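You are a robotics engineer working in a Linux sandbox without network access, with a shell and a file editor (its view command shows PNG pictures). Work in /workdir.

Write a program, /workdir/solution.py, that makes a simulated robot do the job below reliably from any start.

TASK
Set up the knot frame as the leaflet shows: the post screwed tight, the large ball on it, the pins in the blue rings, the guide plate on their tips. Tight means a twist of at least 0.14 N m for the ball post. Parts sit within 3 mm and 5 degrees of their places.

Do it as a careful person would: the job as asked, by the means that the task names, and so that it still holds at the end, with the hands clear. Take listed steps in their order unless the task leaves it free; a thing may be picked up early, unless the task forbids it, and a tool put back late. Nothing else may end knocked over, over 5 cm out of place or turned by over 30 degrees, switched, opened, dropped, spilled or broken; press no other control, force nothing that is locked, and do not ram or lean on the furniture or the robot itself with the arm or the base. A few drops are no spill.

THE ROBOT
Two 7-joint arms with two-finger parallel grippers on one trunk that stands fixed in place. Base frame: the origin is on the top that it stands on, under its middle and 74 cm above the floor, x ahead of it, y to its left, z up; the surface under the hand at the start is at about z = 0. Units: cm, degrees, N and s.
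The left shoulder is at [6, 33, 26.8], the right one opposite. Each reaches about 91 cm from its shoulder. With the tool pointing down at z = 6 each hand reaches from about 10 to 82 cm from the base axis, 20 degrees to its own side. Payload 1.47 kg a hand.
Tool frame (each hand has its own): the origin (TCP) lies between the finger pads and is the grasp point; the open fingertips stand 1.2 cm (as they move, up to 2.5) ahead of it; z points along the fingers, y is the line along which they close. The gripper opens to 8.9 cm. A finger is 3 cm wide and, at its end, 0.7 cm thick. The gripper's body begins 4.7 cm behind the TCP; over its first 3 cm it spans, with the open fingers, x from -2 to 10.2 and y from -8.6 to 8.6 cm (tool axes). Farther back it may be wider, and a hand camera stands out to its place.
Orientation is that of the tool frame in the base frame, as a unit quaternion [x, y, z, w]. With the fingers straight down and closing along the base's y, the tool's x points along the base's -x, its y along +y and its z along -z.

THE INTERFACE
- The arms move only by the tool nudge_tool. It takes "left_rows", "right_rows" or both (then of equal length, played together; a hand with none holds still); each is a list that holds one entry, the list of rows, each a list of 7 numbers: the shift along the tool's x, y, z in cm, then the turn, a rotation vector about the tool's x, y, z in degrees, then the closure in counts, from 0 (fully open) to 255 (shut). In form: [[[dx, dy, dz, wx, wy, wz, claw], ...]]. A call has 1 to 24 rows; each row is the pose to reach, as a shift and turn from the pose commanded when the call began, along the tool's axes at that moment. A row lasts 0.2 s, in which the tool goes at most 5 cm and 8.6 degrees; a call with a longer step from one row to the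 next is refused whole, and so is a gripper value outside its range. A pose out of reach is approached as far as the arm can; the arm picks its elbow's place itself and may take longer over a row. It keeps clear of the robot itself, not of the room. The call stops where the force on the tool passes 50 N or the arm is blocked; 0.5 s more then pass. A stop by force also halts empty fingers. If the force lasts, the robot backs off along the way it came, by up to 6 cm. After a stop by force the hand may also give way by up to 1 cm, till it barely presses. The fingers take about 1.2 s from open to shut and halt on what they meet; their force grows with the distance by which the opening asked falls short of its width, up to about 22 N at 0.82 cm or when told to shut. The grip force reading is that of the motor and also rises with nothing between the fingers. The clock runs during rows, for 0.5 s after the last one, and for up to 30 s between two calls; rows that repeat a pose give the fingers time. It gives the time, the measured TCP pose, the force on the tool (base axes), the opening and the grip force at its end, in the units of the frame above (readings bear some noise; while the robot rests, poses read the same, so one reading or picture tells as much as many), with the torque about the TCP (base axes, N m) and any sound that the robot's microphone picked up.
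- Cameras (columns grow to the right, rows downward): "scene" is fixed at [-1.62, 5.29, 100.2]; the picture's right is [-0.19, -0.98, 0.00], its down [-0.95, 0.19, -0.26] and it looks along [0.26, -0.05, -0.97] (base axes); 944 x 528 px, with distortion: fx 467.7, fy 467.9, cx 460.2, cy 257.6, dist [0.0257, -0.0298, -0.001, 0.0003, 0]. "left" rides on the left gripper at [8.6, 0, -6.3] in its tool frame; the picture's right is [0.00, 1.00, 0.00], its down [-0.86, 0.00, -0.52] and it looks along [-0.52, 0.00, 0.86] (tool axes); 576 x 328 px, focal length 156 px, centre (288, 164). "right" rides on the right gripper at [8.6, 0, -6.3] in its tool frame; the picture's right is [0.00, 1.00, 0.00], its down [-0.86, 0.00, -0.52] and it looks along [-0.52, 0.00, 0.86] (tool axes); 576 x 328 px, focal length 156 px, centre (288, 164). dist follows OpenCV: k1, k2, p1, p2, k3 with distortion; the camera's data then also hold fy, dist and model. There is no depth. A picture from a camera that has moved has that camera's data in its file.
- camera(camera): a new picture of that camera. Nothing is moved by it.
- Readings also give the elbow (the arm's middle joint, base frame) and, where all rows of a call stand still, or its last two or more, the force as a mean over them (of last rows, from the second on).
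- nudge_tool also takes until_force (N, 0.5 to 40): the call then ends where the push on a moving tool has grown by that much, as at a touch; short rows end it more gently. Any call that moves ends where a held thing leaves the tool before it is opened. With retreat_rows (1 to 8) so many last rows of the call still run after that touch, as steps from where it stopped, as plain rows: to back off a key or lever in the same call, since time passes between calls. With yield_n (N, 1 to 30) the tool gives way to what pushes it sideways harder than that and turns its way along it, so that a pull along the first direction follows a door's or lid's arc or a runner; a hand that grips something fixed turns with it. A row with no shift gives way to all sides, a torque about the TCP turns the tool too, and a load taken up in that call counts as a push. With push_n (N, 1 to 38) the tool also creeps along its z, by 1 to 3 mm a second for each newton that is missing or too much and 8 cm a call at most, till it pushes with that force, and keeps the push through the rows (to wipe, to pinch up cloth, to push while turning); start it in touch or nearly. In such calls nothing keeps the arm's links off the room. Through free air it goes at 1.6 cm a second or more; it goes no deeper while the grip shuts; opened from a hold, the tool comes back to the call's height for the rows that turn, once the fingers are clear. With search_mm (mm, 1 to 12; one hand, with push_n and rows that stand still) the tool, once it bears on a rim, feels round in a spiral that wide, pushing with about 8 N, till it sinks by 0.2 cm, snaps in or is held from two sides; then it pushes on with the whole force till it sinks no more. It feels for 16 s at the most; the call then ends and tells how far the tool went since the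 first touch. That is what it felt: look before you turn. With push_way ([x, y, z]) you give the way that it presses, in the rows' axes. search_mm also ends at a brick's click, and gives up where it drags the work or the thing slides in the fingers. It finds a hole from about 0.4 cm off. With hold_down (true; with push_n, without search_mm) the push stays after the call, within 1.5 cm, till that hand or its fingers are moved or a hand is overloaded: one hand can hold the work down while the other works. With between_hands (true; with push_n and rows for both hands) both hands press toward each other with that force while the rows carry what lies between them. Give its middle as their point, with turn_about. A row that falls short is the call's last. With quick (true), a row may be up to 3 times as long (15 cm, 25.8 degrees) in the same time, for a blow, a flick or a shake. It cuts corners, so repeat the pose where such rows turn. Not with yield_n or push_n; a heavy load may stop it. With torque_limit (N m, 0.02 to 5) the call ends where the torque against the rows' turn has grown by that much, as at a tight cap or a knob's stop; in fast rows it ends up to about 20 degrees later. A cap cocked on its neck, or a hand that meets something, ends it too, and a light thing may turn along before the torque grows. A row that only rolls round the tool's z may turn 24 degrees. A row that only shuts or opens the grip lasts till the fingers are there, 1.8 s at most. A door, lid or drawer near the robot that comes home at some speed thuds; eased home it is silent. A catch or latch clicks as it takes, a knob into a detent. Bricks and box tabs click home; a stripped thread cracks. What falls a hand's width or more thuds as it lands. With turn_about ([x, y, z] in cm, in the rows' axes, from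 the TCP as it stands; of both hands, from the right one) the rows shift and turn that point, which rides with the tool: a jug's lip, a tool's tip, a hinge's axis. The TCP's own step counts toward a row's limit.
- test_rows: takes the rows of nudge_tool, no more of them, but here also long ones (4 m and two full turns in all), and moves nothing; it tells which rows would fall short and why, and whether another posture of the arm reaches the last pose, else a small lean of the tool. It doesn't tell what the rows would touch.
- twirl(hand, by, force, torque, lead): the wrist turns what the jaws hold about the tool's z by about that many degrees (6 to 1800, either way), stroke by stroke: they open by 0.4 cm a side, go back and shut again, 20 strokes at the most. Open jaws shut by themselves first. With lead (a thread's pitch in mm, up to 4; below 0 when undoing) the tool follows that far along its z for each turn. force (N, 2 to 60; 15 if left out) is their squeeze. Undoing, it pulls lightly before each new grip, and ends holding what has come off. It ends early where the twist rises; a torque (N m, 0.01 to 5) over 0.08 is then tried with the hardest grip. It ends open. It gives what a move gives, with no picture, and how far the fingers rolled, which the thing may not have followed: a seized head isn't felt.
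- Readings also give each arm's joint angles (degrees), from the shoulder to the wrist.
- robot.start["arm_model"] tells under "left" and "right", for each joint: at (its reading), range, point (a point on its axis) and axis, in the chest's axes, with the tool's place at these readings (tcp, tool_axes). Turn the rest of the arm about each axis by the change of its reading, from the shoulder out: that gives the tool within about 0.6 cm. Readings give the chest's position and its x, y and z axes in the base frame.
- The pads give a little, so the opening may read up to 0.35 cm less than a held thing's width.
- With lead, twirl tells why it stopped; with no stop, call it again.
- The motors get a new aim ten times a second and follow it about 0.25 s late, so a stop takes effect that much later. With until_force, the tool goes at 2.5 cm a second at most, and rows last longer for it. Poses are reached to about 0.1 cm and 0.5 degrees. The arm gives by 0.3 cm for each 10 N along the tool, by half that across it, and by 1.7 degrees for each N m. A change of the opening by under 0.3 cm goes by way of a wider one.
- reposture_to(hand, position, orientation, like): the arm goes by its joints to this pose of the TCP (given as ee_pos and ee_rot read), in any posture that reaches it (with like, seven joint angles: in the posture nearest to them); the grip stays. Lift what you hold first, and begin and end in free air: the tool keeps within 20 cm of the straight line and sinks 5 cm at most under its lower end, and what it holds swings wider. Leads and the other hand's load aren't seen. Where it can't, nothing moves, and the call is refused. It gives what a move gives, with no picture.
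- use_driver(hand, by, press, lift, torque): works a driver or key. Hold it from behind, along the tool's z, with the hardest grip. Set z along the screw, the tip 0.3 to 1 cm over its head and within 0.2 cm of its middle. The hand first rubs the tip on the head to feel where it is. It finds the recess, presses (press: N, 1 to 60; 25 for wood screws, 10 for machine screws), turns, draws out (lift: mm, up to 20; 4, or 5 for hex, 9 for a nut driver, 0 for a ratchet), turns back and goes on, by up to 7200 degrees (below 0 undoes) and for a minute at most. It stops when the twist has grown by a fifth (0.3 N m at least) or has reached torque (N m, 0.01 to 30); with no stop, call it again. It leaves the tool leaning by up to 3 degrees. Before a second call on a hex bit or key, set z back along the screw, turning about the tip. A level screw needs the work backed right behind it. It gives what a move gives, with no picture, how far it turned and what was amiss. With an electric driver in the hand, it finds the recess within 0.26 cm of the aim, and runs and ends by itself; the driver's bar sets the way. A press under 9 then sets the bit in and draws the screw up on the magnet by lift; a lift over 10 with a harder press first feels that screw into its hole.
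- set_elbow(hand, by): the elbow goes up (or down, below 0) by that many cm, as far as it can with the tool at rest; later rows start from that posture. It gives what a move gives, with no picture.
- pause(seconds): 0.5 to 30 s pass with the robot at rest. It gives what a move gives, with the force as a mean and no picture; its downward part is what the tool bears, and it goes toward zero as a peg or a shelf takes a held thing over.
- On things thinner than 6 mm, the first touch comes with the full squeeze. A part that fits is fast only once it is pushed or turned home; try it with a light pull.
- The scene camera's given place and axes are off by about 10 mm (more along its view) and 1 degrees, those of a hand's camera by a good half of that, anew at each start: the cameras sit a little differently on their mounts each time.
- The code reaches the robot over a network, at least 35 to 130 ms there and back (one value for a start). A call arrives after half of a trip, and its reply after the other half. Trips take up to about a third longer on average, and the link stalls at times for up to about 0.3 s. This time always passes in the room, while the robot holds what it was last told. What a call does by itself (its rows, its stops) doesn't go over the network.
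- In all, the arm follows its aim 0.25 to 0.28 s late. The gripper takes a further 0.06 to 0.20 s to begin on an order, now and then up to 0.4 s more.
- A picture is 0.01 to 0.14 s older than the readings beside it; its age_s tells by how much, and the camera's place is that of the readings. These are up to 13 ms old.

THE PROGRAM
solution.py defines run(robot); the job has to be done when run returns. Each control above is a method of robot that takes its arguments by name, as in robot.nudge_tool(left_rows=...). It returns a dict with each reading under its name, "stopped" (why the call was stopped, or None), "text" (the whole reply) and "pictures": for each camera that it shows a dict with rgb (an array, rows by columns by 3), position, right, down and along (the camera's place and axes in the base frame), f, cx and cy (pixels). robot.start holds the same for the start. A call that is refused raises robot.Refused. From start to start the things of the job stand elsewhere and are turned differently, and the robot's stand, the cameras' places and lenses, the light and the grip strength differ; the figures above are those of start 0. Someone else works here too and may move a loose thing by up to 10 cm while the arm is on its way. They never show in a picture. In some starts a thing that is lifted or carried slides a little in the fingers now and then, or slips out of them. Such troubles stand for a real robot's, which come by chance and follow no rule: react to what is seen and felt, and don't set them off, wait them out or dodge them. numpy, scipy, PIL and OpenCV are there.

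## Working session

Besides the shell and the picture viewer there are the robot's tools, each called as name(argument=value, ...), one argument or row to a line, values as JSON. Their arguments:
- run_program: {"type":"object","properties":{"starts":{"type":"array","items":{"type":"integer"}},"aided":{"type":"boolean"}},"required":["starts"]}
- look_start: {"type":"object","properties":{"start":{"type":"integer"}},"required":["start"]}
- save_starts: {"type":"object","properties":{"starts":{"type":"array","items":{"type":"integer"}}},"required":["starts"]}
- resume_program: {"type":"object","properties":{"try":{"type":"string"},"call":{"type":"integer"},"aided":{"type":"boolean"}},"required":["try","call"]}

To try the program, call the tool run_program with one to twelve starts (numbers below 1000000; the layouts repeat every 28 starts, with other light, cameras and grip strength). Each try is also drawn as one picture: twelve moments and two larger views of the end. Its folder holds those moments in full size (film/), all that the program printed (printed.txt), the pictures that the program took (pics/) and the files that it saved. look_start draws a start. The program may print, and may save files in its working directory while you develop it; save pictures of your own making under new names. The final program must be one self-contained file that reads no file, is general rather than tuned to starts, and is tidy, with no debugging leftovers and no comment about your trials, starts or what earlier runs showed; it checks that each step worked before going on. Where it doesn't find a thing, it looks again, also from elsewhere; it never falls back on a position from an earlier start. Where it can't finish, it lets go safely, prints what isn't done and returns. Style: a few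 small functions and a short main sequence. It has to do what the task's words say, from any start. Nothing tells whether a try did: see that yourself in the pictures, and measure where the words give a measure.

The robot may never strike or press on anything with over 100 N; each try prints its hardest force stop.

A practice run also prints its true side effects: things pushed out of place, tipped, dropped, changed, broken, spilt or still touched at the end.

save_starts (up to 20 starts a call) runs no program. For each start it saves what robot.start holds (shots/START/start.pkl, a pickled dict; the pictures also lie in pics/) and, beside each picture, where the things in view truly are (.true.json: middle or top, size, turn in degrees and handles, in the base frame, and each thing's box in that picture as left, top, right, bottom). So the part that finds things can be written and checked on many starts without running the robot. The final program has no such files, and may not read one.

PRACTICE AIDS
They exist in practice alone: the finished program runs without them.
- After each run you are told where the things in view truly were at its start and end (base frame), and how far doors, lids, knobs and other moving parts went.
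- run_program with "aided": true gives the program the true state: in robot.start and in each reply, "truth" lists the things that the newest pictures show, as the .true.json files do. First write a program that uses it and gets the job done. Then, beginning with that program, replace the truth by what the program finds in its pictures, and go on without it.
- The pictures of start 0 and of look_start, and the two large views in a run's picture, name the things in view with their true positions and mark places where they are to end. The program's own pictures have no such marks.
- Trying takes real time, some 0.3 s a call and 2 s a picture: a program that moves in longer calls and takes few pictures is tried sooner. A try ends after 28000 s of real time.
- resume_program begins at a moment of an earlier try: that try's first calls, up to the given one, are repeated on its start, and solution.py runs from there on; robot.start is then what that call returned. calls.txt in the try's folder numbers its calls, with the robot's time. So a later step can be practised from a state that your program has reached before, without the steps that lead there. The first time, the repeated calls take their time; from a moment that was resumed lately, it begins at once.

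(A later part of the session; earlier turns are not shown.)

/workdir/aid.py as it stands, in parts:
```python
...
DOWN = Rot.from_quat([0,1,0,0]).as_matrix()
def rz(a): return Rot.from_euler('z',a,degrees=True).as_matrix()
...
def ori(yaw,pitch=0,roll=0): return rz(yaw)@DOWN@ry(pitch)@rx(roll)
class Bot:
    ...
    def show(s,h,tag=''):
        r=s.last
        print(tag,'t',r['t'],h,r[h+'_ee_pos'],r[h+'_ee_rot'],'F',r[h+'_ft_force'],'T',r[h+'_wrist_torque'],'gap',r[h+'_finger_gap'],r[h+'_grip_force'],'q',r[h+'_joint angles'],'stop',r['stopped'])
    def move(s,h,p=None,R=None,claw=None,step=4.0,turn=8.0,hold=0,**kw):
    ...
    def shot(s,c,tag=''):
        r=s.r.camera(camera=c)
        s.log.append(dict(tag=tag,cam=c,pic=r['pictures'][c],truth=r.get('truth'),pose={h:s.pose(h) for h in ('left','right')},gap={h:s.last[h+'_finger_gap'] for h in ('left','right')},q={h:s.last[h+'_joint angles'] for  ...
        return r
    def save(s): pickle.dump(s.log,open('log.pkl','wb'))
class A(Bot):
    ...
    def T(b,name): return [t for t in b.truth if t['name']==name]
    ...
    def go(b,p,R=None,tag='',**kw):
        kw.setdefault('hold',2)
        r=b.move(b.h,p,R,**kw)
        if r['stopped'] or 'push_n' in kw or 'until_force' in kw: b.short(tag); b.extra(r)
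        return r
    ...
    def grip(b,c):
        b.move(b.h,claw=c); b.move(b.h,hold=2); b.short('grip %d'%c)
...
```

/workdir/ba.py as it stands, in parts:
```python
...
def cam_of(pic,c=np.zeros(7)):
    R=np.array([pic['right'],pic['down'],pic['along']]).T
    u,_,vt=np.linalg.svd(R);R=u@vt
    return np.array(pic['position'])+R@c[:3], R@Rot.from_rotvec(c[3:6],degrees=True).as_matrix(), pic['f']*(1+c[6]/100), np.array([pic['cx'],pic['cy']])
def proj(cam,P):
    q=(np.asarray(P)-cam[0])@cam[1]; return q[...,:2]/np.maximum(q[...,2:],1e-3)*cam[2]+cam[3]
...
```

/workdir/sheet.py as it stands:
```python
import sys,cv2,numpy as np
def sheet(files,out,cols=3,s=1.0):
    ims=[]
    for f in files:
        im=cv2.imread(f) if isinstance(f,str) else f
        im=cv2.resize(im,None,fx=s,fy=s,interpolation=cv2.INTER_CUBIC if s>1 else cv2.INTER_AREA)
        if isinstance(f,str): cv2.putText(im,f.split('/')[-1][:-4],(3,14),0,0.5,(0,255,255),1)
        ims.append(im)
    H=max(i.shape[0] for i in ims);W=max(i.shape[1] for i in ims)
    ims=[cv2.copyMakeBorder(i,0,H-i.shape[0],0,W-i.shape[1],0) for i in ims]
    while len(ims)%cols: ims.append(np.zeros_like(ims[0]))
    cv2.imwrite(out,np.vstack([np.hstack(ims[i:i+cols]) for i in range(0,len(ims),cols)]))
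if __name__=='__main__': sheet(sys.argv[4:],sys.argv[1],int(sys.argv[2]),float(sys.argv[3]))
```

```bash
cd /workdir; cat $(ls -d runs/* | tail -1)/printed.txt | grep -v "frame pin.*\[0.4, 11.9" | cut -c1-230 | head -75
```

```text
   fine [0.11, 0.1, 0.06, 0.06] [12.44 -6.05  3.11]
grip 255 25.2 [12.44, -6.05, 3.11] F [0.5, -0.5, 0.0] T [0.02, 0.02, 0.03] gap 5.58 21.7
   truth pin block [12.5, -6.2, 16.1] 179.0 0 [14.8, 17.3]
   fine [0.13, 0.07, 0.05, 0.14] [23.3   4.04  8.61]
   truth pin block [23.3, 4.0, 6.8] 180.0 0 [5.5, 8.0]
 39.9 [23.23, 4.04, 4.73] F [-0.6, -0.2, 0.5] T [-0.04, 0.01, 0.0] gap 5.58 21.8
     ["stopped in row 16 (right hand): the force on the tool changed by as much as was asked; the commanded pose now lies on the row's line, as far along as "]
   truth pin block [23.3, 4.0, 2.9] 180.0 0 [1.6, 4.2]
grip 40 42.5 [23.23, 4.04, 4.73] F [-0.1, 0.3, -0.9] T [-0.01, 0.0, -0.03] gap 7.45 0.0
   truth pin block [23.3, 4.0, 2.5] 180.0 0 [1.2, 3.7]
   fine [0.11, 0.04, 0.04, 0.04] [ 21.53 -17.48   3.59]
grip 255 63.7 [21.53, -17.49, 3.59] F [0.2, -0.5, 0.4] T [0.02, -0.01, 0.02] gap 2.21 21.7
   truth ball post [21.7, -17.7, 16.0] -79.0 0 [14.4, 17.6]
   fine [0.04] [23.3   4.03  9.19]
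   truth ball post [23.4, 4.0, 7.2] 38.0 0 [5.6, 8.8]
 75.9 [23.27, 4.0, 7.73] F [0.4, 0.0, 0.4] T [-0.02, 0.0, -0.02] gap 2.21 22.3
     ['the right tool went since the first touch: [-0.06, -0.07, -0.8]', 'stopped in row 1 (right hand): it sank and bears again, or is held from two sides; the commanded pose is now the measured one']
   truth ball post [23.3, 4.0, 5.8] 38.0 0 [4.2, 7.4]
twirl 136.3 [23.3, 3.99, 7.33] F [-0.4, 0.6, -0.2] T [0.0, 0.02, -0.01] gap 3.44 0.0
     ['fingers rolled: 990.0', 'strokes: 7']
   truth ball post [23.3, 4.0, 5.5] 126.0 0 [3.9, 7.1]
   fine [0.07, 0.02] [31.6  15.09  2.78]
grip 255 154.0 [31.59, 15.09, 2.78] F [-0.2, 0.8, 1.1] T [0.0, 0.0, 0.02] gap 3.74 22.4
   truth large core ball [31.5, 15.3, 17.2] 17.0 0 [15.3, 19.1]
   fine [0.08, 0.08, 0.1, 0.03] [23.3   4.06 10.5 ]
 164.7 [23.31, 4.09, 9.68] F [-0.2, -1.5, 0.0] T [0.01, 0.01, 0.03] gap 3.74 22.6
     ["stopped in row 6 (right hand): the force on the tool changed by as much as was asked; the commanded pose now lies on the row's line, as far along as t"]
   truth large core ball [23.3, 4.1, 8.8] 17.0 0 [6.9, 10.7]
grip 100 167.5 [23.31, 4.09, 9.68] F [0.0, -0.1, 0.5] T [0.0, 0.0, -0.02] gap 5.39 0.0
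   truth large core ball [23.3, 4.0, 8.8] 16.0 3 [6.7, 10.8]
   fine [0.12, 0.09, 0.05, 0.05] [21.56 -9.17 11.08]
grip 255 180.9 [21.56, -9.17, 11.06] F [0.1, -0.3, -0.2] T [0.02, -0.03, -0.04] gap 0.78 22.0
   fine [0.17, 0.09, 0.03] [21.3   6.05 15.01]
   truth frame pin [21.2, 6.1, 10.1] 118.0 0 [4.3, 15.8]
 193.4 [21.28, 5.98, 12.74] F [0.2, 0.8, 0.0] T [0.0, 0.0, 0.01] gap 0.78 22.1
     ["stopped in row 15 (right hand): the force on the tool changed by as much as was asked; the commanded pose now lies on the row's line, as far along as "]
   truth frame pin [21.2, 6.0, 7.8] 118.0 0 [2.1, 13.6]
grip 200 196.2 [21.29, 6.03, 12.89] F [-0.4, 1.4, 2.8] T [-0.04, -0.02, 0.0] gap 1.88 0.1
   truth frame pin [21.2, 6.0, 7.0] 125.0 0 [1.2, 12.7]
   fine [0.13, 0.14, 0.09, 0.03] [ 25.06 -11.07  11.01]
grip 255 208.7 [25.06, -11.06, 11.0] F [0.4, -0.7, 0.1] T [0.0, -0.01, -0.02] gap 0.81 21.7
   fine [0.09, 0.06, 0.09, 0.1] [25.34  6.12 15.04]
   truth frame pin [21.2, 6.0, 7.0] 125.0 0 [1.2, 12.7]
   truth frame pin [25.3, 6.1, 10.2] 118.0 0 [4.4, 15.9]
 224.0 [25.32, 6.04, 12.69] F [0.5, 0.6, -1.2] T [-0.06, -0.01, 0.0] gap 0.81 21.7
     ["stopped in row 15 (right hand): the force on the tool changed by as much as was asked; the commanded pose now lies on the row's line, as far along as "]
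   truth frame pin [21.3, 6.0, 7.0] 125.0 0 [1.2, 12.7]
   truth frame pin [25.3, 6.0, 7.8] 119.0 0 [2.1, 13.6]
grip 200 226.3 [25.41, 6.05, 12.83] F [-0.2, 1.4, 2.1] T [0.0, 0.0, -0.02] gap 1.84 0.1
   truth frame pin [21.3, 6.0, 7.0] 125.0 0 [1.2, 12.7]
   truth frame pin [25.3, 6.0, 7.0] 126.0 0 [1.2, 12.7]
   fine [0.21, 0.1, 0.05, 0.04] [ 28.62 -12.95  11.02]
grip 255 240.1 [28.61, -12.95, 11.01] F [-0.2, 0.3, -0.3] T [-0.01, 0.0, 0.01] gap 0.78 21.6
   fine [0.13, 0.06, 0.12, 0.06] [21.26  2.   15.02]
   truth frame pin [21.3, 6.0, 7.0] 125.0 0 [1.2, 12.7]
   truth frame pin [25.3, 6.0, 7.0] 126.0 0 [1.2, 12.7]
   truth frame pin [21.2, 2.0, 10.2] 118.0 0 [4.4, 15.9]
 254.8 [21.25, 2.1, 12.77] F [0.2, -0.2, -0.3] T [-0.04, 0.01, 0.03] gap 0.78 21.5
     ["stopped in row 13 (right hand): the force on the tool changed by as much as was asked; the commanded pose now lies on the row's line, as far along as "]
   truth frame pin [21.3, 6.0, 7.0] 125.0 0 [1.2, 12.7]
   truth frame pin [25.3, 6.0, 7.0] 126.0 0 [1.2, 12.7]
   truth frame pin [21.2, 2.1, 7.9] 119.0 0 [2.2, 13.7]
grip 200 257.4 [21.29, 2.11, 12.89] F [-0.4, -0.4, 4.2] T [-0.02, -0.03, 0.0] gap 1.88 0.1
   truth frame pin [21.3, 6.0, 7.0] 125.0 0 [1.2, 12.7]
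   truth frame pin [25.3, 6.0, 7.0] 126.0 0 [1.2, 12.7]
   truth frame pin [21.3, 2.1, 7.0] 124.0 0 [1.2, 12.7]
   fine [0.08, 0.05, 0.05, 0.05] [ 32.01 -14.8   10.9 ]
grip 255 271.7 [32.02, -14.81, 10.9] F [0.2, -0.6, -0.4] T [0.02, 0.01, -0.02] gap 0.8 22.2
   fine [0.1, 0.05, 0.08, 0.1] [25.19  2.09 15.08]
   truth frame pin [21.3, 6.0, 7.0] 125.0 0 [1.2, 12.7]
   truth frame pin [25.3, 6.0, 7.0] 126.0 0 [1.2, 12.7]
   truth frame pin [21.3, 2.1, 7.0] 124.0 0 [1.2, 12.7]
   truth frame pin [25.2, 2.1, 10.2] 121.0 0 [4.5, 16.0]
 285.2 [25.32, 2.16, 14.24] F [0.3, 0.3, 0.3] T [-0.03, 0.03, 0.0] gap 0.8 22.0
     ["stopped in row 7 (right hand): the force on the tool changed by as much as was asked; the commanded pose now lies on the row's line, as far along as t"]
```

```bash
cd /workdir
cat aid.py > solution.py; cat >> solution.py <<'E'
def test(b,h,poses):
    a,A_=b.cmd[h]; rows=[]; prev=np.zeros(3)
    for q,Q in poses:
        w=Rot.from_matrix(A_.T@Q).as_rotvec(degrees=True)
        rows.append([*map(float,A_.T@(np.array(q)-a)),*map(float,w),0])
    t=time.time(); r=b.r.test_rows(**{h+'_rows':[rows]})
    print(poses[-1][0],round(time.time()-t,2),r['text'][:420],[k for k in r if k not in('text','truth','pictures','stopped')][:3] if poses[-1][0][0]==8.6 else '')
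def run(robot):
    b=A(robot); h='right'
    b.move('left',[35,40,33]); b.move('left',[22,70,35],ori(90))
    b.go([30,-25,33],ori(-90)); b.go([24,-10,24],ori(-150)); b.show(h)
    for p,R in [([8.6,-.5,3.6],ori(-180)),([8.6,-.5,3.6],ori(-180,30)),([8.6,-.5,3.6],ori(-180,-30)),([11.9,.3,3],ori(-180)),([13,0,3],ori(-180)),([4.5,8.8,3.6],ori(-90)),([5.6,-17.7,3.2],ori(-168)),([5,-12.5,2.4],ori(-173)),([17,-28,3.6],ori(-180)),([15.5,29.5,3],ori(-180)),([20.7,-23.9,3],ori(-140))]:
        test(b,h,[(np.array(p)+R@[0,0,-15],R),(p,R)])
    # look at the right gripper with the left camera
    b.go([30,-5,28],ori(-180))
    cam=np.array([[0,-.8561,-.5169],[1,0,0],[0,-.5169,.8561]])
    def aim(c,t,up=(0,0,1)):
        z=np.subtract(t,c)/np.linalg.norm(np.subtract(t,c)); x=np.cross(z,up); x/=np.linalg.norm(x); C=np.array([x,np.cross(z,x),z]).T; R=C@cam.T
        return np.array(c)-R@[8.6,0,-6.3],R
    b.move('left',[30,45,38],ori(90)); b.move('left',[30,35,38],ori(200))
    p,R=[30,22,36],ori(270)
    R=ori(90)
    b.move('left',[30,35,38],ori(90)); b.move('left',[30,22,33],ori(90,-45),hold=3); b.show('left'); b.shot('left')
    for yaw in (-135,-90,-45,0):
        b.go([30,-5,28],ori(yaw),hold=3); b.shot('left')
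    b.go([30,-5,28],ori(-90)); b.grip(190); b.shot('left')
    b.go([30,-25,30],ori(-90),claw=0)
    b.move('left',[20,22,20],ori(90,0),hold=3); b.move('left',[14,16,14],ori(90,0),hold=3); b.shot('left')
    b.move('left',[14,16,14],ori(90,-25),hold=3); b.shot('left')
    b.move('left',[20,10,16],ori(150,-25),hold=3); b.shot('left')
    b.move('left',[22,0,16],ori(180,-25),hold=3); b.shot('left')
    b.save()
E
```

```text
(no output)
```

run_program(
  starts=[1],
)

```text
start 1: the program ran to its end; ended at 57 s after 43 calls; force stops 0; side effects: none; picture: runs/009_start1/film.png
truly, at the start (base frame, cm): pin block middle [20.1, 18.4, 1.3], turned -73.0 degrees; large core ball middle [33.0, 5.5, 1.9], turned -119.0 degrees; frame pin middle [21.5, -14.2, 6.2], turned 90.0 degrees; frame pin middle [25.0, -16.1, 6.2], turned 90.0 degrees; frame pin middle [28.6, -17.9, 6.2], turned 90.0 degrees; frame pin middle [32.1, -19.8, 6.2], turned 90.0 degrees; guide plate middle [31.2, 14.0, 0.5], turned -3.0 degrees; ball post middle [24.7, -27.3, 1.6], turned -91.0 degrees; knot frame leaflet middle [52.7, -6.9, 13.3], turned -87.0 degrees; small core ball middle [35.3, -7.9, 2.1], turned 90.0 degrees; spindle cap middle [38.8, 29.0, 0.9], turned -90.0 degrees; thumb nut middle [32.8, 30.0, 0.8], turned -90.0 degrees; red buckle tongue middle [22.9, 27.2, 0.7], turned -10.0 degrees; short post middle [32.1, 38.6, 3.1], turned 96.0 degrees; green bobbin middle [40.3, 43.5, 2.2], turned 90.0 degrees
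truly, at the end (base frame, cm): pin block middle [20.1, 18.4, 1.3], turned -73.0 degrees; large core ball middle [33.0, 5.5, 1.9], turned -119.0 degrees; frame pin middle [21.5, -14.2, 6.2], turned 90.0 degrees; frame pin middle [25.0, -16.1, 6.2], turned 90.0 degrees; frame pin middle [28.6, -17.9, 6.2], turned 90.0 degrees; frame pin middle [32.1, -19.8, 6.2], turned 90.0 degrees; guide plate middle [31.2, 14.0, 0.5], turned -3.0 degrees; ball post middle [24.7, -27.3, 1.6], turned -91.0 degrees; small core ball middle [35.3, -7.9, 2.1], turned 90.0 degrees; red buckle tongue middle [22.9, 27.2, 0.7], turned -10.0 degrees; knot frame leaflet middle [52.7, -6.9, 13.3], turned -87.0 degrees; thumb nut middle [32.8, 30.0, 0.8], turned -90.0 degrees; spindle cap middle [38.8, 29.0, 0.9], turned -90.0 degrees; short post middle [32.1, 38.6, 3.1], turned 96.0 degrees
 t 11.2 right [23.81, -9.99, 23.89] [0.966, 0.258, -0.002, 0.0] F [-0.5, -0.4, -0.1] T [0.01, 0.0, -0.02] gap 8.87 0.0 q [23.6, -40.2, 23.6, 146.8, 15.9, 71.8, 7.0] stop None
[8.6, -0.5, 3.6] 0.5 every row is in reach ['every row is in reach']
[8.6, -0.5, 3.6] 0.5 right hand would fall short: row 1, 2 (row 1: the arm would meet the robot's body; short by 5.9 cm and 10.0 degrees; no clear posture reaches the last pose from here; it does with the tool turned by [-18.0, 21.0, -11.0] degrees about the base axes) ['right hand would fall short']
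[8.6, -0.5, 3.6] 0.1 every row is in reach ['every row is in reach']
[11.9, 0.3, 3] 0.09 every row is in reach 
[13, 0, 3] 0.12 every row is in reach 
[4.5, 8.8, 3.6] 0.43 right hand would fall short: row 2 (row 2: the arm would meet the other arm; short by 14.6 cm and 0.0 degrees; another posture of the arm reaches the last pose) 
[5.6, -17.7, 3.2] 0.28 right hand would fall short: row 2 (row 2: the arm would meet the robot's body; short by 11.7 cm and 0.0 degrees; another posture of the arm reaches the last pose) 
[5, -12.5, 2.4] 0.34 every row is in reach 
[17, -28, 3.6] 0.34 right hand would fall short: row 2 (row 2: the arm would meet the robot's body; short by 11.2 cm and 0.0 degrees; no clear posture reaches the last pose from here; it does with the tool turned by [-15.0, 0.0, 0.0] degrees about the base axes) 
[15.5, 29.5, 3] 0.39 right hand would fall short: row 1, 2 (row 1: the arm would meet the other arm; short by 5.1 cm and 3.0 degrees; no clear posture reaches the last pose from here) 
[20.7, -23.9, 3] 0.24 right hand would fall short: row 2 (row 2: joint 4 at its end (1 is at the shoulder); short by 1.0 cm and 0.0 degrees; another posture of the arm reaches the last pose) 
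 t 25.8 left [30.12, 22.06, 33.02] [-0.653, 0.655, 0.269, 0.269] F [0.7, 0.3, -0.5] T [-0.04, -0.05, -0.02] gap 8.88 0.2 q [13.2, -22.6, 31.9, 124.8, -21.8, 104.5, -50.1] stop None
grip 190 42.6 [30.05, -5.02, 27.95] F [-0.7, -0.5, -0.9] T [-0.03, 0.03, 0.0] gap 2.26 0.0
```

```bash
cd /workdir; D=$(ls -d runs/* | tail -1); cat $D/printed.txt | cut -c1-520; python3 sheet.py v/a.png 3 1 $(ls $D/pics/*_left.png | tail -10)
```

```text
 t 11.2 right [23.81, -9.99, 23.89] [0.966, 0.258, -0.002, 0.0] F [-0.5, -0.4, -0.1] T [0.01, 0.0, -0.02] gap 8.87 0.0 q [23.6, -40.2, 23.6, 146.8, 15.9, 71.8, 7.0] stop None
[8.6, -0.5, 3.6] 0.5 every row is in reach ['every row is in reach']
[8.6, -0.5, 3.6] 0.5 right hand would fall short: row 1, 2 (row 1: the arm would meet the robot's body; short by 5.9 cm and 10.0 degrees; no clear posture reaches the last pose from here; it does with the tool turned by [-18.0, 21.0, -11.0] degrees about the base axes) ['right hand would fall short']
[8.6, -0.5, 3.6] 0.1 every row is in reach ['every row is in reach']
[11.9, 0.3, 3] 0.09 every row is in reach 
[13, 0, 3] 0.12 every row is in reach 
[4.5, 8.8, 3.6] 0.43 right hand would fall short: row 2 (row 2: the arm would meet the other arm; short by 14.6 cm and 0.0 degrees; another posture of the arm reaches the last pose) 
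[5.6, -17.7, 3.2] 0.28 right hand would fall short: row 2 (row 2: the arm would meet the robot's body; short by 11.7 cm and 0.0 degrees; another posture of the arm reaches the last pose) 
[5, -12.5, 2.4] 0.34 every row is in reach 
[17, -28, 3.6] 0.34 right hand would fall short: row 2 (row 2: the arm would meet the robot's body; short by 11.2 cm and 0.0 degrees; no clear posture reaches the last pose from here; it does with the tool turned by [-15.0, 0.0, 0.0] degrees about the base axes) 
[15.5, 29.5, 3] 0.39 right hand would fall short: row 1, 2 (row 1: the arm would meet the other arm; short by 5.1 cm and 3.0 degrees; no clear posture reaches the last pose from here) 
[20.7, -23.9, 3] 0.24 right hand would fall short: row 2 (row 2: joint 4 at its end (1 is at the shoulder); short by 1.0 cm and 0.0 degrees; another posture of the arm reaches the last pose) 
 t 25.8 left [30.12, 22.06, 33.02] [-0.653, 0.655, 0.269, 0.269] F [0.7, 0.3, -0.5] T [-0.04, -0.05, -0.02] gap 8.88 0.2 q [13.2, -22.6, 31.9, 124.8, -21.8, 104.5, -50.1] stop None
grip 190 42.6 [30.05, -5.02, 27.95] F [-0.7, -0.5, -0.9] T [-0.03, 0.03, 0.0] gap 2.26 0.0
```

View /workdir/v/a.png

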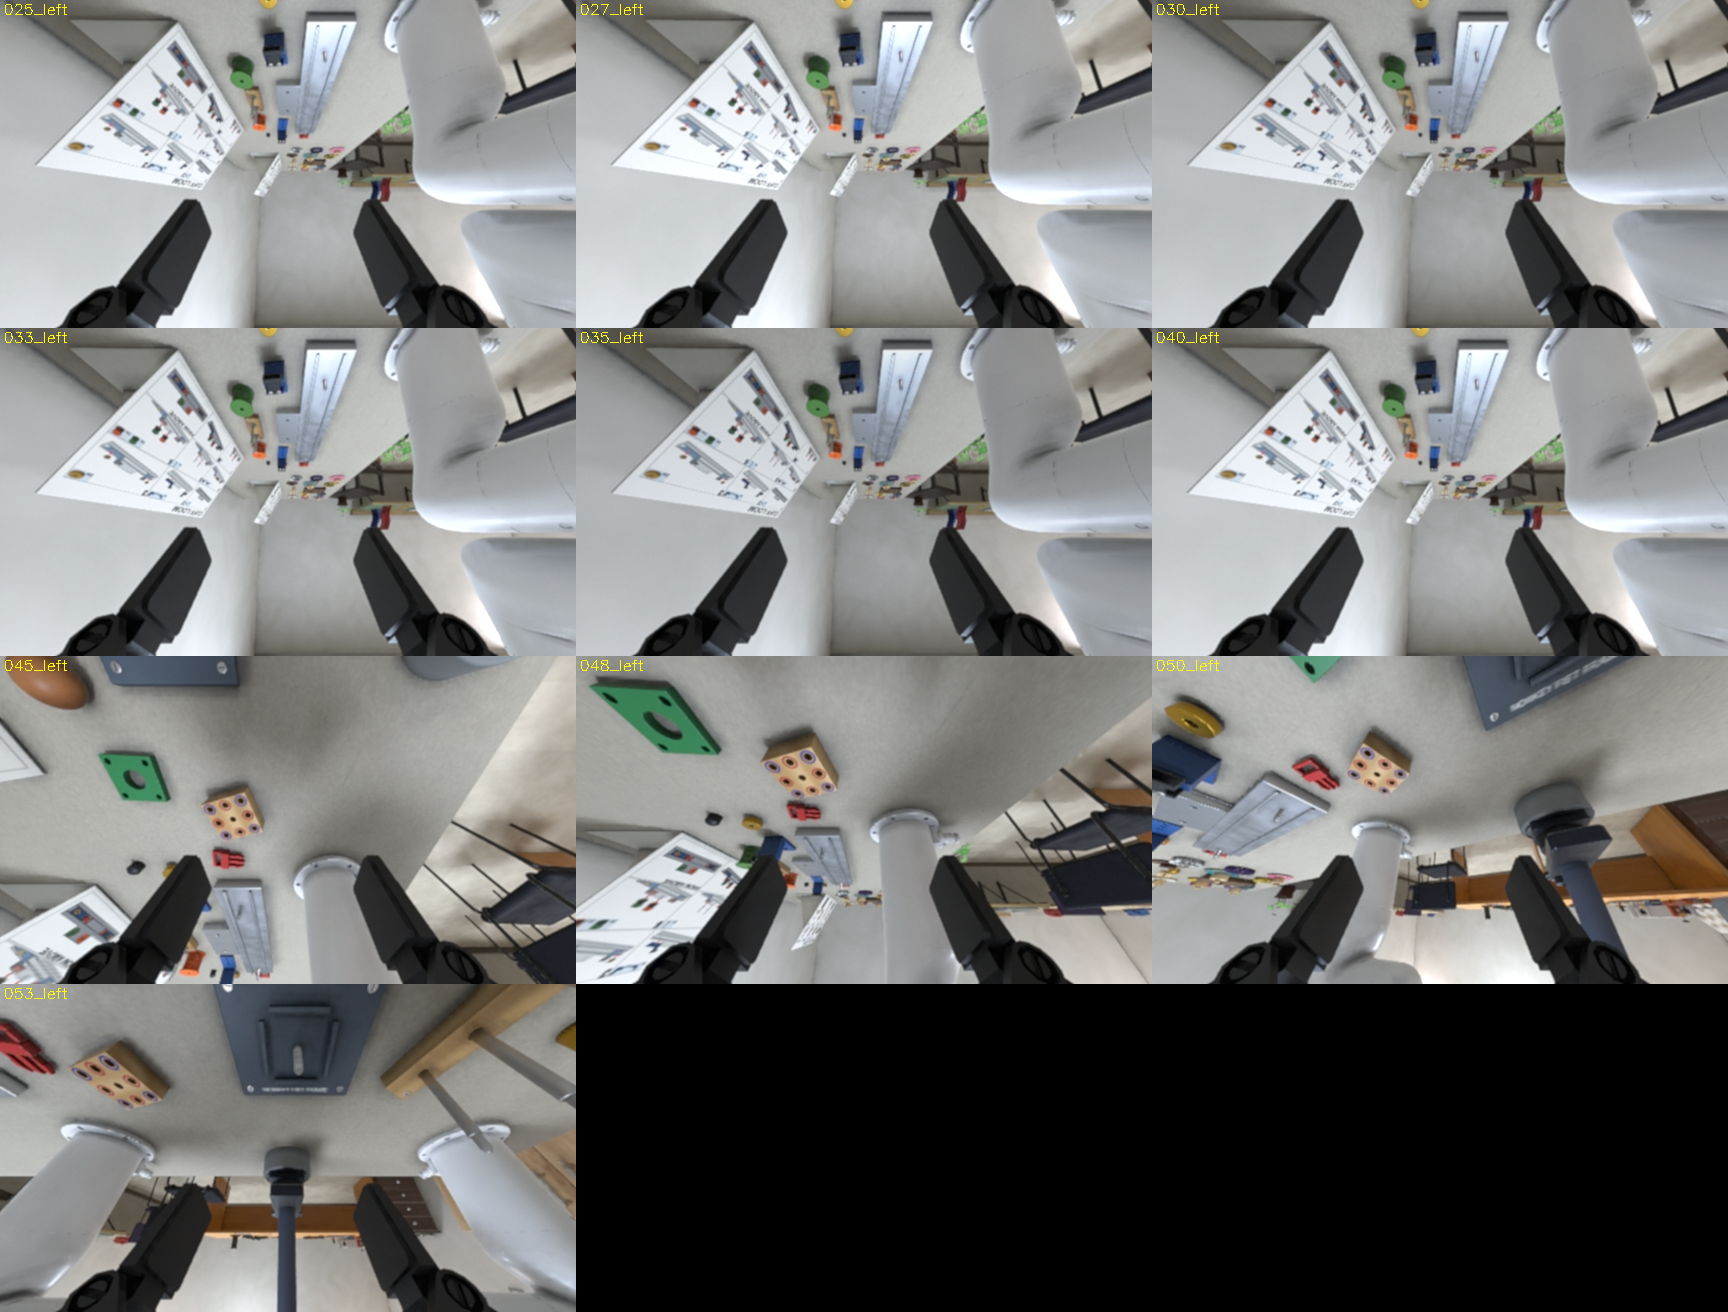

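```bash
cd /workdir; cat aid.py > solution.py; cat >> solution.py <<'E'
def run(robot):
    b=A(robot); h='right'
    b.move('left',[33,35,38],ori(90)); b.move('left',[33,35,38],ori(200)); b.move('left',[30,30,36],ori(270))
    b.go([30,-25,33],ori(-90)); b.go([30,-5,28],ori(-180))
    b.move('left',[30,20,36],ori(270,-55),hold=3); b.show('left'); b.shot('left')
    for yaw in (-135,-90,-45,0):
        b.go([30,-5,28],ori(yaw),hold=3); b.shot('left')
    b.go([30,-5,28],ori(-90)); b.grip(190); b.shot('left')
    b.go([30,-25,30],ori(-90),claw=0)
    b.move('left',[20,18,24],ori(270,0),hold=3); b.move('left',[6,14,14],ori(270,-30),hold=3); b.show('left'); b.shot('left')
    b.move('left',[14,10,14],ori(230,-25),hold=3); b.shot('left')
    b.move('left',[14,0,20],ori(180,0),hold=3); b.shot('left')
    b.save()
E
```

```text
(no output)
```

run_program(
  starts=[1],
  aided=true,
)

```text
start 1: the program ran to its end; ended at 48 s after 27 calls; force stops 0; side effects: none; picture: runs/010_start1/film.png
truly, at the start (base frame, cm): pin block middle [20.1, 18.4, 1.3], turned -73.0 degrees; large core ball middle [33.0, 5.5, 1.9], turned -119.0 degrees; frame pin middle [21.5, -14.2, 6.2], turned 90.0 degrees; frame pin middle [25.0, -16.1, 6.2], turned 90.0 degrees; frame pin middle [28.6, -17.9, 6.2], turned 90.0 degrees; frame pin middle [32.1, -19.8, 6.2], turned 90.0 degrees; guide plate middle [31.2, 14.0, 0.5], turned -3.0 degrees; ball post middle [24.7, -27.3, 1.6], turned -91.0 degrees; knot frame leaflet middle [52.7, -6.9, 13.3], turned -87.0 degrees; small core ball middle [35.3, -7.9, 2.1], turned 90.0 degrees; spindle cap middle [38.8, 29.0, 0.9], turned -90.0 degrees; thumb nut middle [32.8, 30.0, 0.8], turned -90.0 degrees; red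 buckle tongue middle [22.9, 27.2, 0.7], turned -10.0 degrees; short post middle [32.1, 38.6, 3.1], turned 96.0 degrees; green bobbin middle [40.3, 43.5, 2.2], turned 90.0 degrees
truly, at the end (base frame, cm): pin block middle [20.1, 18.4, 1.3], turned -73.0 degrees; large core ball middle [33.0, 5.5, 1.9], turned -119.0 degrees; frame pin middle [21.5, -14.2, 6.2], turned 90.0 degrees; frame pin middle [25.0, -16.1, 6.2], turned 90.0 degrees; frame pin middle [28.6, -17.9, 6.2], turned 90.0 degrees; frame pin middle [32.1, -19.8, 6.2], turned 90.0 degrees; guide plate middle [31.2, 14.0, 0.5], turned -3.0 degrees; ball post middle [24.7, -27.3, 1.6], turned -91.0 degrees; small core ball middle [35.3, -7.9, 2.1], turned 90.0 degrees; red buckle tongue middle [22.9, 27.2, 0.7], turned -10.0 degrees; knot frame leaflet middle [52.7, -6.9, 13.3], turned -87.0 degrees; thumb nut middle [32.8, 30.0, 0.8], turned -90.0 degrees; spindle cap middle [38.8, 29.0, 0.9], turned -90.0 degrees; short post middle [32.1, 38.6, 3.1], turned 96.0 degrees
 t 18.3 left [29.94, 20.15, 36.11] [0.627, 0.628, -0.324, 0.328] F [0.0, -0.2, 0.2] T [-0.02, 0.01, 0.01] gap 8.88 0.1 q [-23.6, -45.9, 2.7, 146.0, 52.7, 101.4, 68.5] stop None
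grip 190 35.1 [30.03, -5.01, 28.02] F [-0.3, 0.4, 0.3] T [-0.03, -0.01, 0.0] gap 2.29 0.1
 t 42.1 left [11.08, 15.33, 17.75] [0.696, 0.698, -0.117, 0.116] F [-0.1, -0.5, -0.8] T [-0.03, -0.02, 0.01] gap 8.88 0.1 q [28.9, -104.7, 25.2, 179.3, 41.9, 95.5, 122.4] stop None
```

```bash
cd /workdir; cat > t1.py <<'E'
from ba import *
from sheet import sheet
import glob
D=sorted(glob.glob('runs/*'))[-1]
L=pickle.load(open(D+'/log.pkl','rb'))
def plane(e,o,u,v,ur,vr,res=.06):
    U,V=np.meshgrid(np.arange(*ur,res),np.arange(vr[1],vr[0],-res))
    uv=proj(cam_of(e['pic']),o+U[...,None]*u+V[...,None]*v).astype(np.float32)
    im=cv2.cvtColor(cv2.remap(e['pic']['rgb'],uv[...,0],uv[...,1],cv2.INTER_CUBIC),cv2.COLOR_RGB2BGR)
    for a in range(-40,40,2):
        x=int((a-ur[0])/res); y=int((vr[1]-a)/res); c=(0,0,255) if a%10==0 else (0,200,200)
        im[::4,x:x+1]=c if 0<=x else im[::4,x:x+1]
        if y>=0: im[y:y+1,::4]=c
    return im
ims=[]
for i,ax in ((0,0),(2,1),(5,1)):
    e=L[i]; p,R=e['pose']['right']; ims.append(plane(e,p,R[:,ax],-R[:,2],(-14,14),(-4,30)))
ims.append(plane(L[6],np.zeros(3),np.array([1.,0,0]),np.array([0,0,1.]),(-16,12),(-2,32)))
sheet(ims,'v/a.png',4)
E
python3 t1.py
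```

```text
(no output)
```

View /workdir/v/a.png

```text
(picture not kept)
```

```bash
cd /workdir
cat > t1.py <<'E'
from ba import *
from sheet import sheet
c=np.load('c0.npy')
L=[e for e in pickle.load(open('runs/004_start0/log.pkl','rb')) if e['cam']=='right'][1:]
V=[(L[i]['pic'],cam_of(L[i]['pic'],c)) for i in (3,6,8,9)]
for s in (2,4,8,11):
    p=pickle.load(open(f'shots/{s}/start.pkl','rb'))['pictures']['scene']; V.append((p,cam_of(p)))
def box(x0,x1,y0,y1,z0,z1):
    C=np.array([[x,y,z] for x in (x0,x1) for y in (y0,y1) for z in (z0,z1)])
    return [C[[i,j]] for i in range(8) for j in range(i) if bin(i^j).count('1')==1]
a=np.linspace(0,6.29,30)
lines=box(-12,6,-2.7,2.7,9,11.5)+[np.c_[5*np.cos(a),5*np.sin(a),0*a+z] for z in (0,4)]+[np.array([[0,0,11.5],[-10,0,60]])]
ims=[]
for p,cm in V:
    im=cv2.resize(cv2.cvtColor(p['rgb'],cv2.COLOR_RGB2BGR),None,fx=2,fy=2,interpolation=cv2.INTER_CUBIC); im=cv2.convertScaleAbs(im,alpha=1.4)
    for l in lines: cv2.polylines(im,[(proj(cm,l)*2+.5).astype(np.int32)],False,(0,255,255),1)
    u,v=(proj(cm,np.array([0,0,8.]))*2).astype(int); im=cv2.copyMakeBorder(im,400,400,400,400,0)
    ims.append(im[v+200:v+600,u+170:u+630])
sheet(ims,'v/a.png',4)
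E
python3 t1.py
```

```text
(no output)
```

View /workdir/v/a.png

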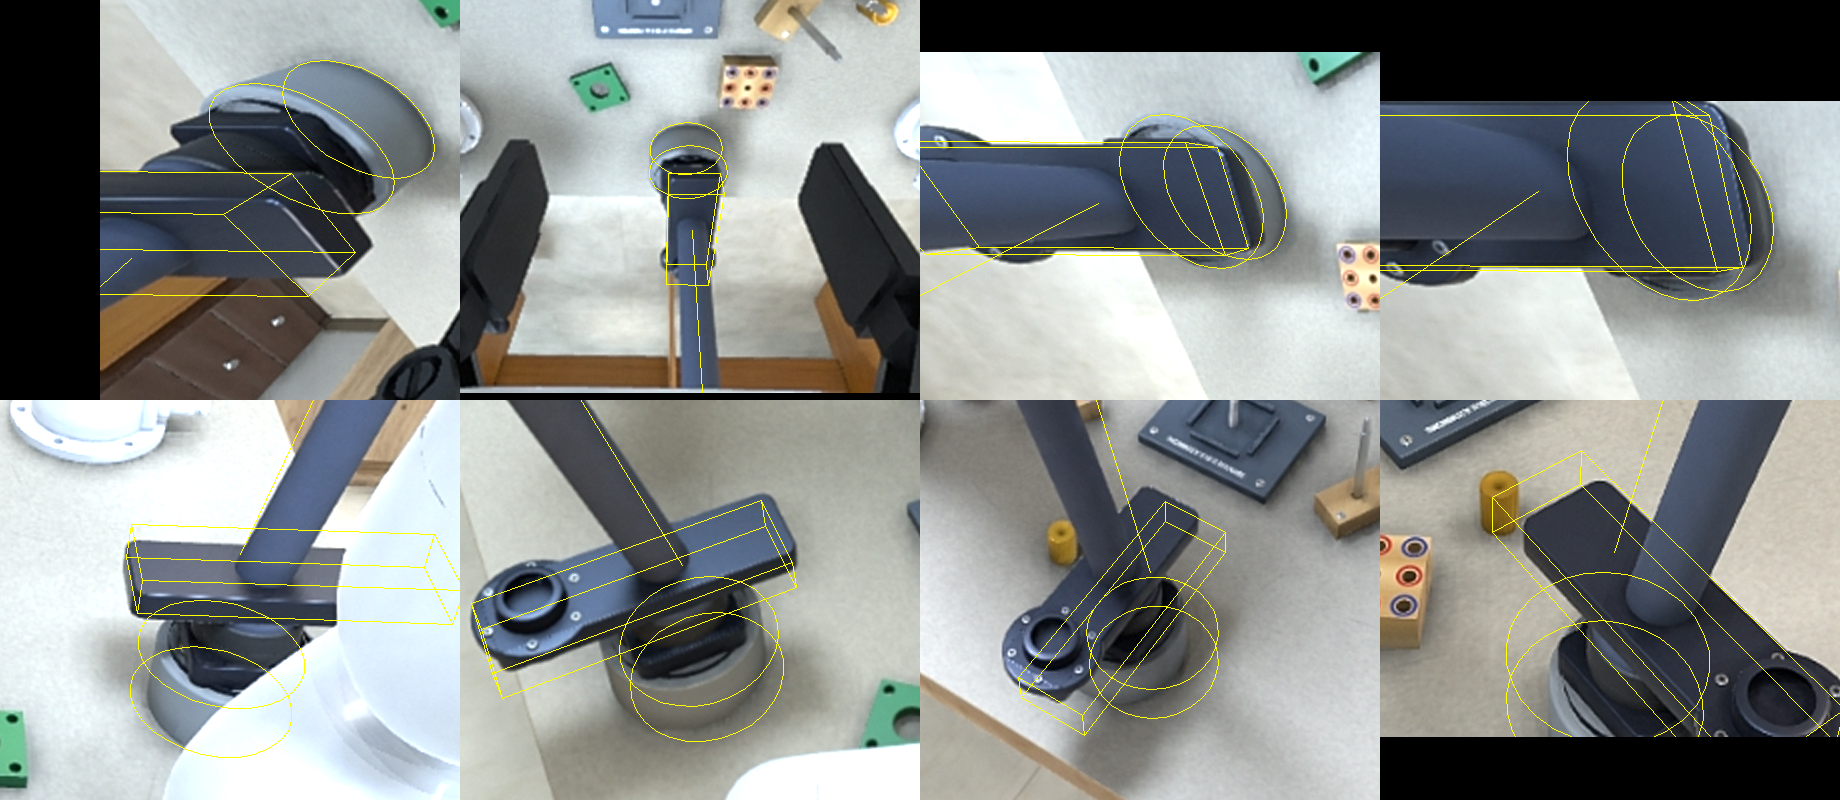

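```bash
cd /workdir
cat > t1.py <<'E'
from ba import *
L=[e for e in pickle.load(open('runs/008_start0/log.pkl','rb')) if e['cam']=='right']
D=[]
for e in L:
    p,R=e['pose']['right']; c=cam_of(e['pic']); C=np.array([[0,-.8561,-.5169],[1,0,0],[0,-.5169,.8561]])
    D.append(np.r_[R.T@(c[0]-p),Rot.from_matrix(R.T@c[1]@C.T).as_rotvec(degrees=True),p])
D=np.array(D); print(D.mean(0).round(3),D.std(0).round(3)); np.set_printoptions(suppress=True,linewidth=150); print(D[:22].round(2))
E
python3 t1.py
```

```text
[ 8.5750e+00 -5.3000e-02 -6.3400e+00 -4.9000e-02 -1.9000e-02  5.0000e-03
  2.2555e+01 -1.3470e+00  1.3189e+01] [ 0.028  0.04   0.023  0.043  0.061  0.044  6.192 10.222  6.551]
[[  8.66  -0.04  -6.31   0.06  -0.1    0.01  23.86  -5.86  19.99]
 [  8.56  -0.1   -6.35  -0.05   0.    -0.03  12.54  -6.19  12.15]
 [  8.58  -0.09  -6.37  -0.07  -0.01  -0.03  12.43  -6.25   8.13]
 [  8.58  -0.1   -6.33  -0.09  -0.    -0.04  12.45  -6.21   6.12]
 [  8.6   -0.05  -6.35  -0.06  -0.01  -0.02  12.44  -6.05   3.11]
 [  8.6   -0.04  -6.34  -0.07  -0.06  -0.02  12.44  -6.05   3.11]
 [  8.57  -0.07  -6.33   0.02  -0.04  -0.04  12.46  -6.17  17.94]
 [  8.57  -0.08  -6.32   0.    -0.07  -0.08  23.3    4.04   8.61]
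 [  8.6   -0.08  -6.36  -0.07   0.01   0.03  23.23   4.04   4.73]
 [  8.6   -0.06  -6.34  -0.04   0.01   0.02  23.22   4.07  20.11]
 [  8.52  -0.01  -6.35  -0.03   0.07  -0.    24.06  -9.94  24.01]
 [  8.57   0.05  -6.31  -0.07  -0.04  -0.05  21.65 -17.41  11.91]
 [  8.58   0.08  -6.37  -0.02   0.09  -0.05  21.67 -17.45   8.04]
 [  8.56   0.03  -6.32  -0.04   0.1   -0.05  21.59 -17.55   5.91]
 [  8.55   0.05  -6.35  -0.04   0.1   -0.04  21.53 -17.48   3.59]
 [  8.55   0.05  -6.35  -0.06   0.1   -0.05  21.53 -17.49   3.59]
 [  8.59   0.06  -6.32  -0.08  -0.03  -0.03  21.75 -17.63  18.04]
 [  8.58  -0.06  -6.35  -0.05  -0.01   0.01  23.3    4.03   9.19]
 [  8.57  -0.07  -6.32  -0.1   -0.06   0.05  23.27   4.     7.73]
 [  8.52   0.03  -6.34  -0.05   0.03  -0.02  23.3    3.99   7.33]
 [  8.57  -0.07  -6.32  -0.15   0.01   0.03  23.36   4.1   20.07]
 [  8.56  -0.07  -6.38  -0.04  -0.01   0.04  31.52  15.02  11.86]]
```

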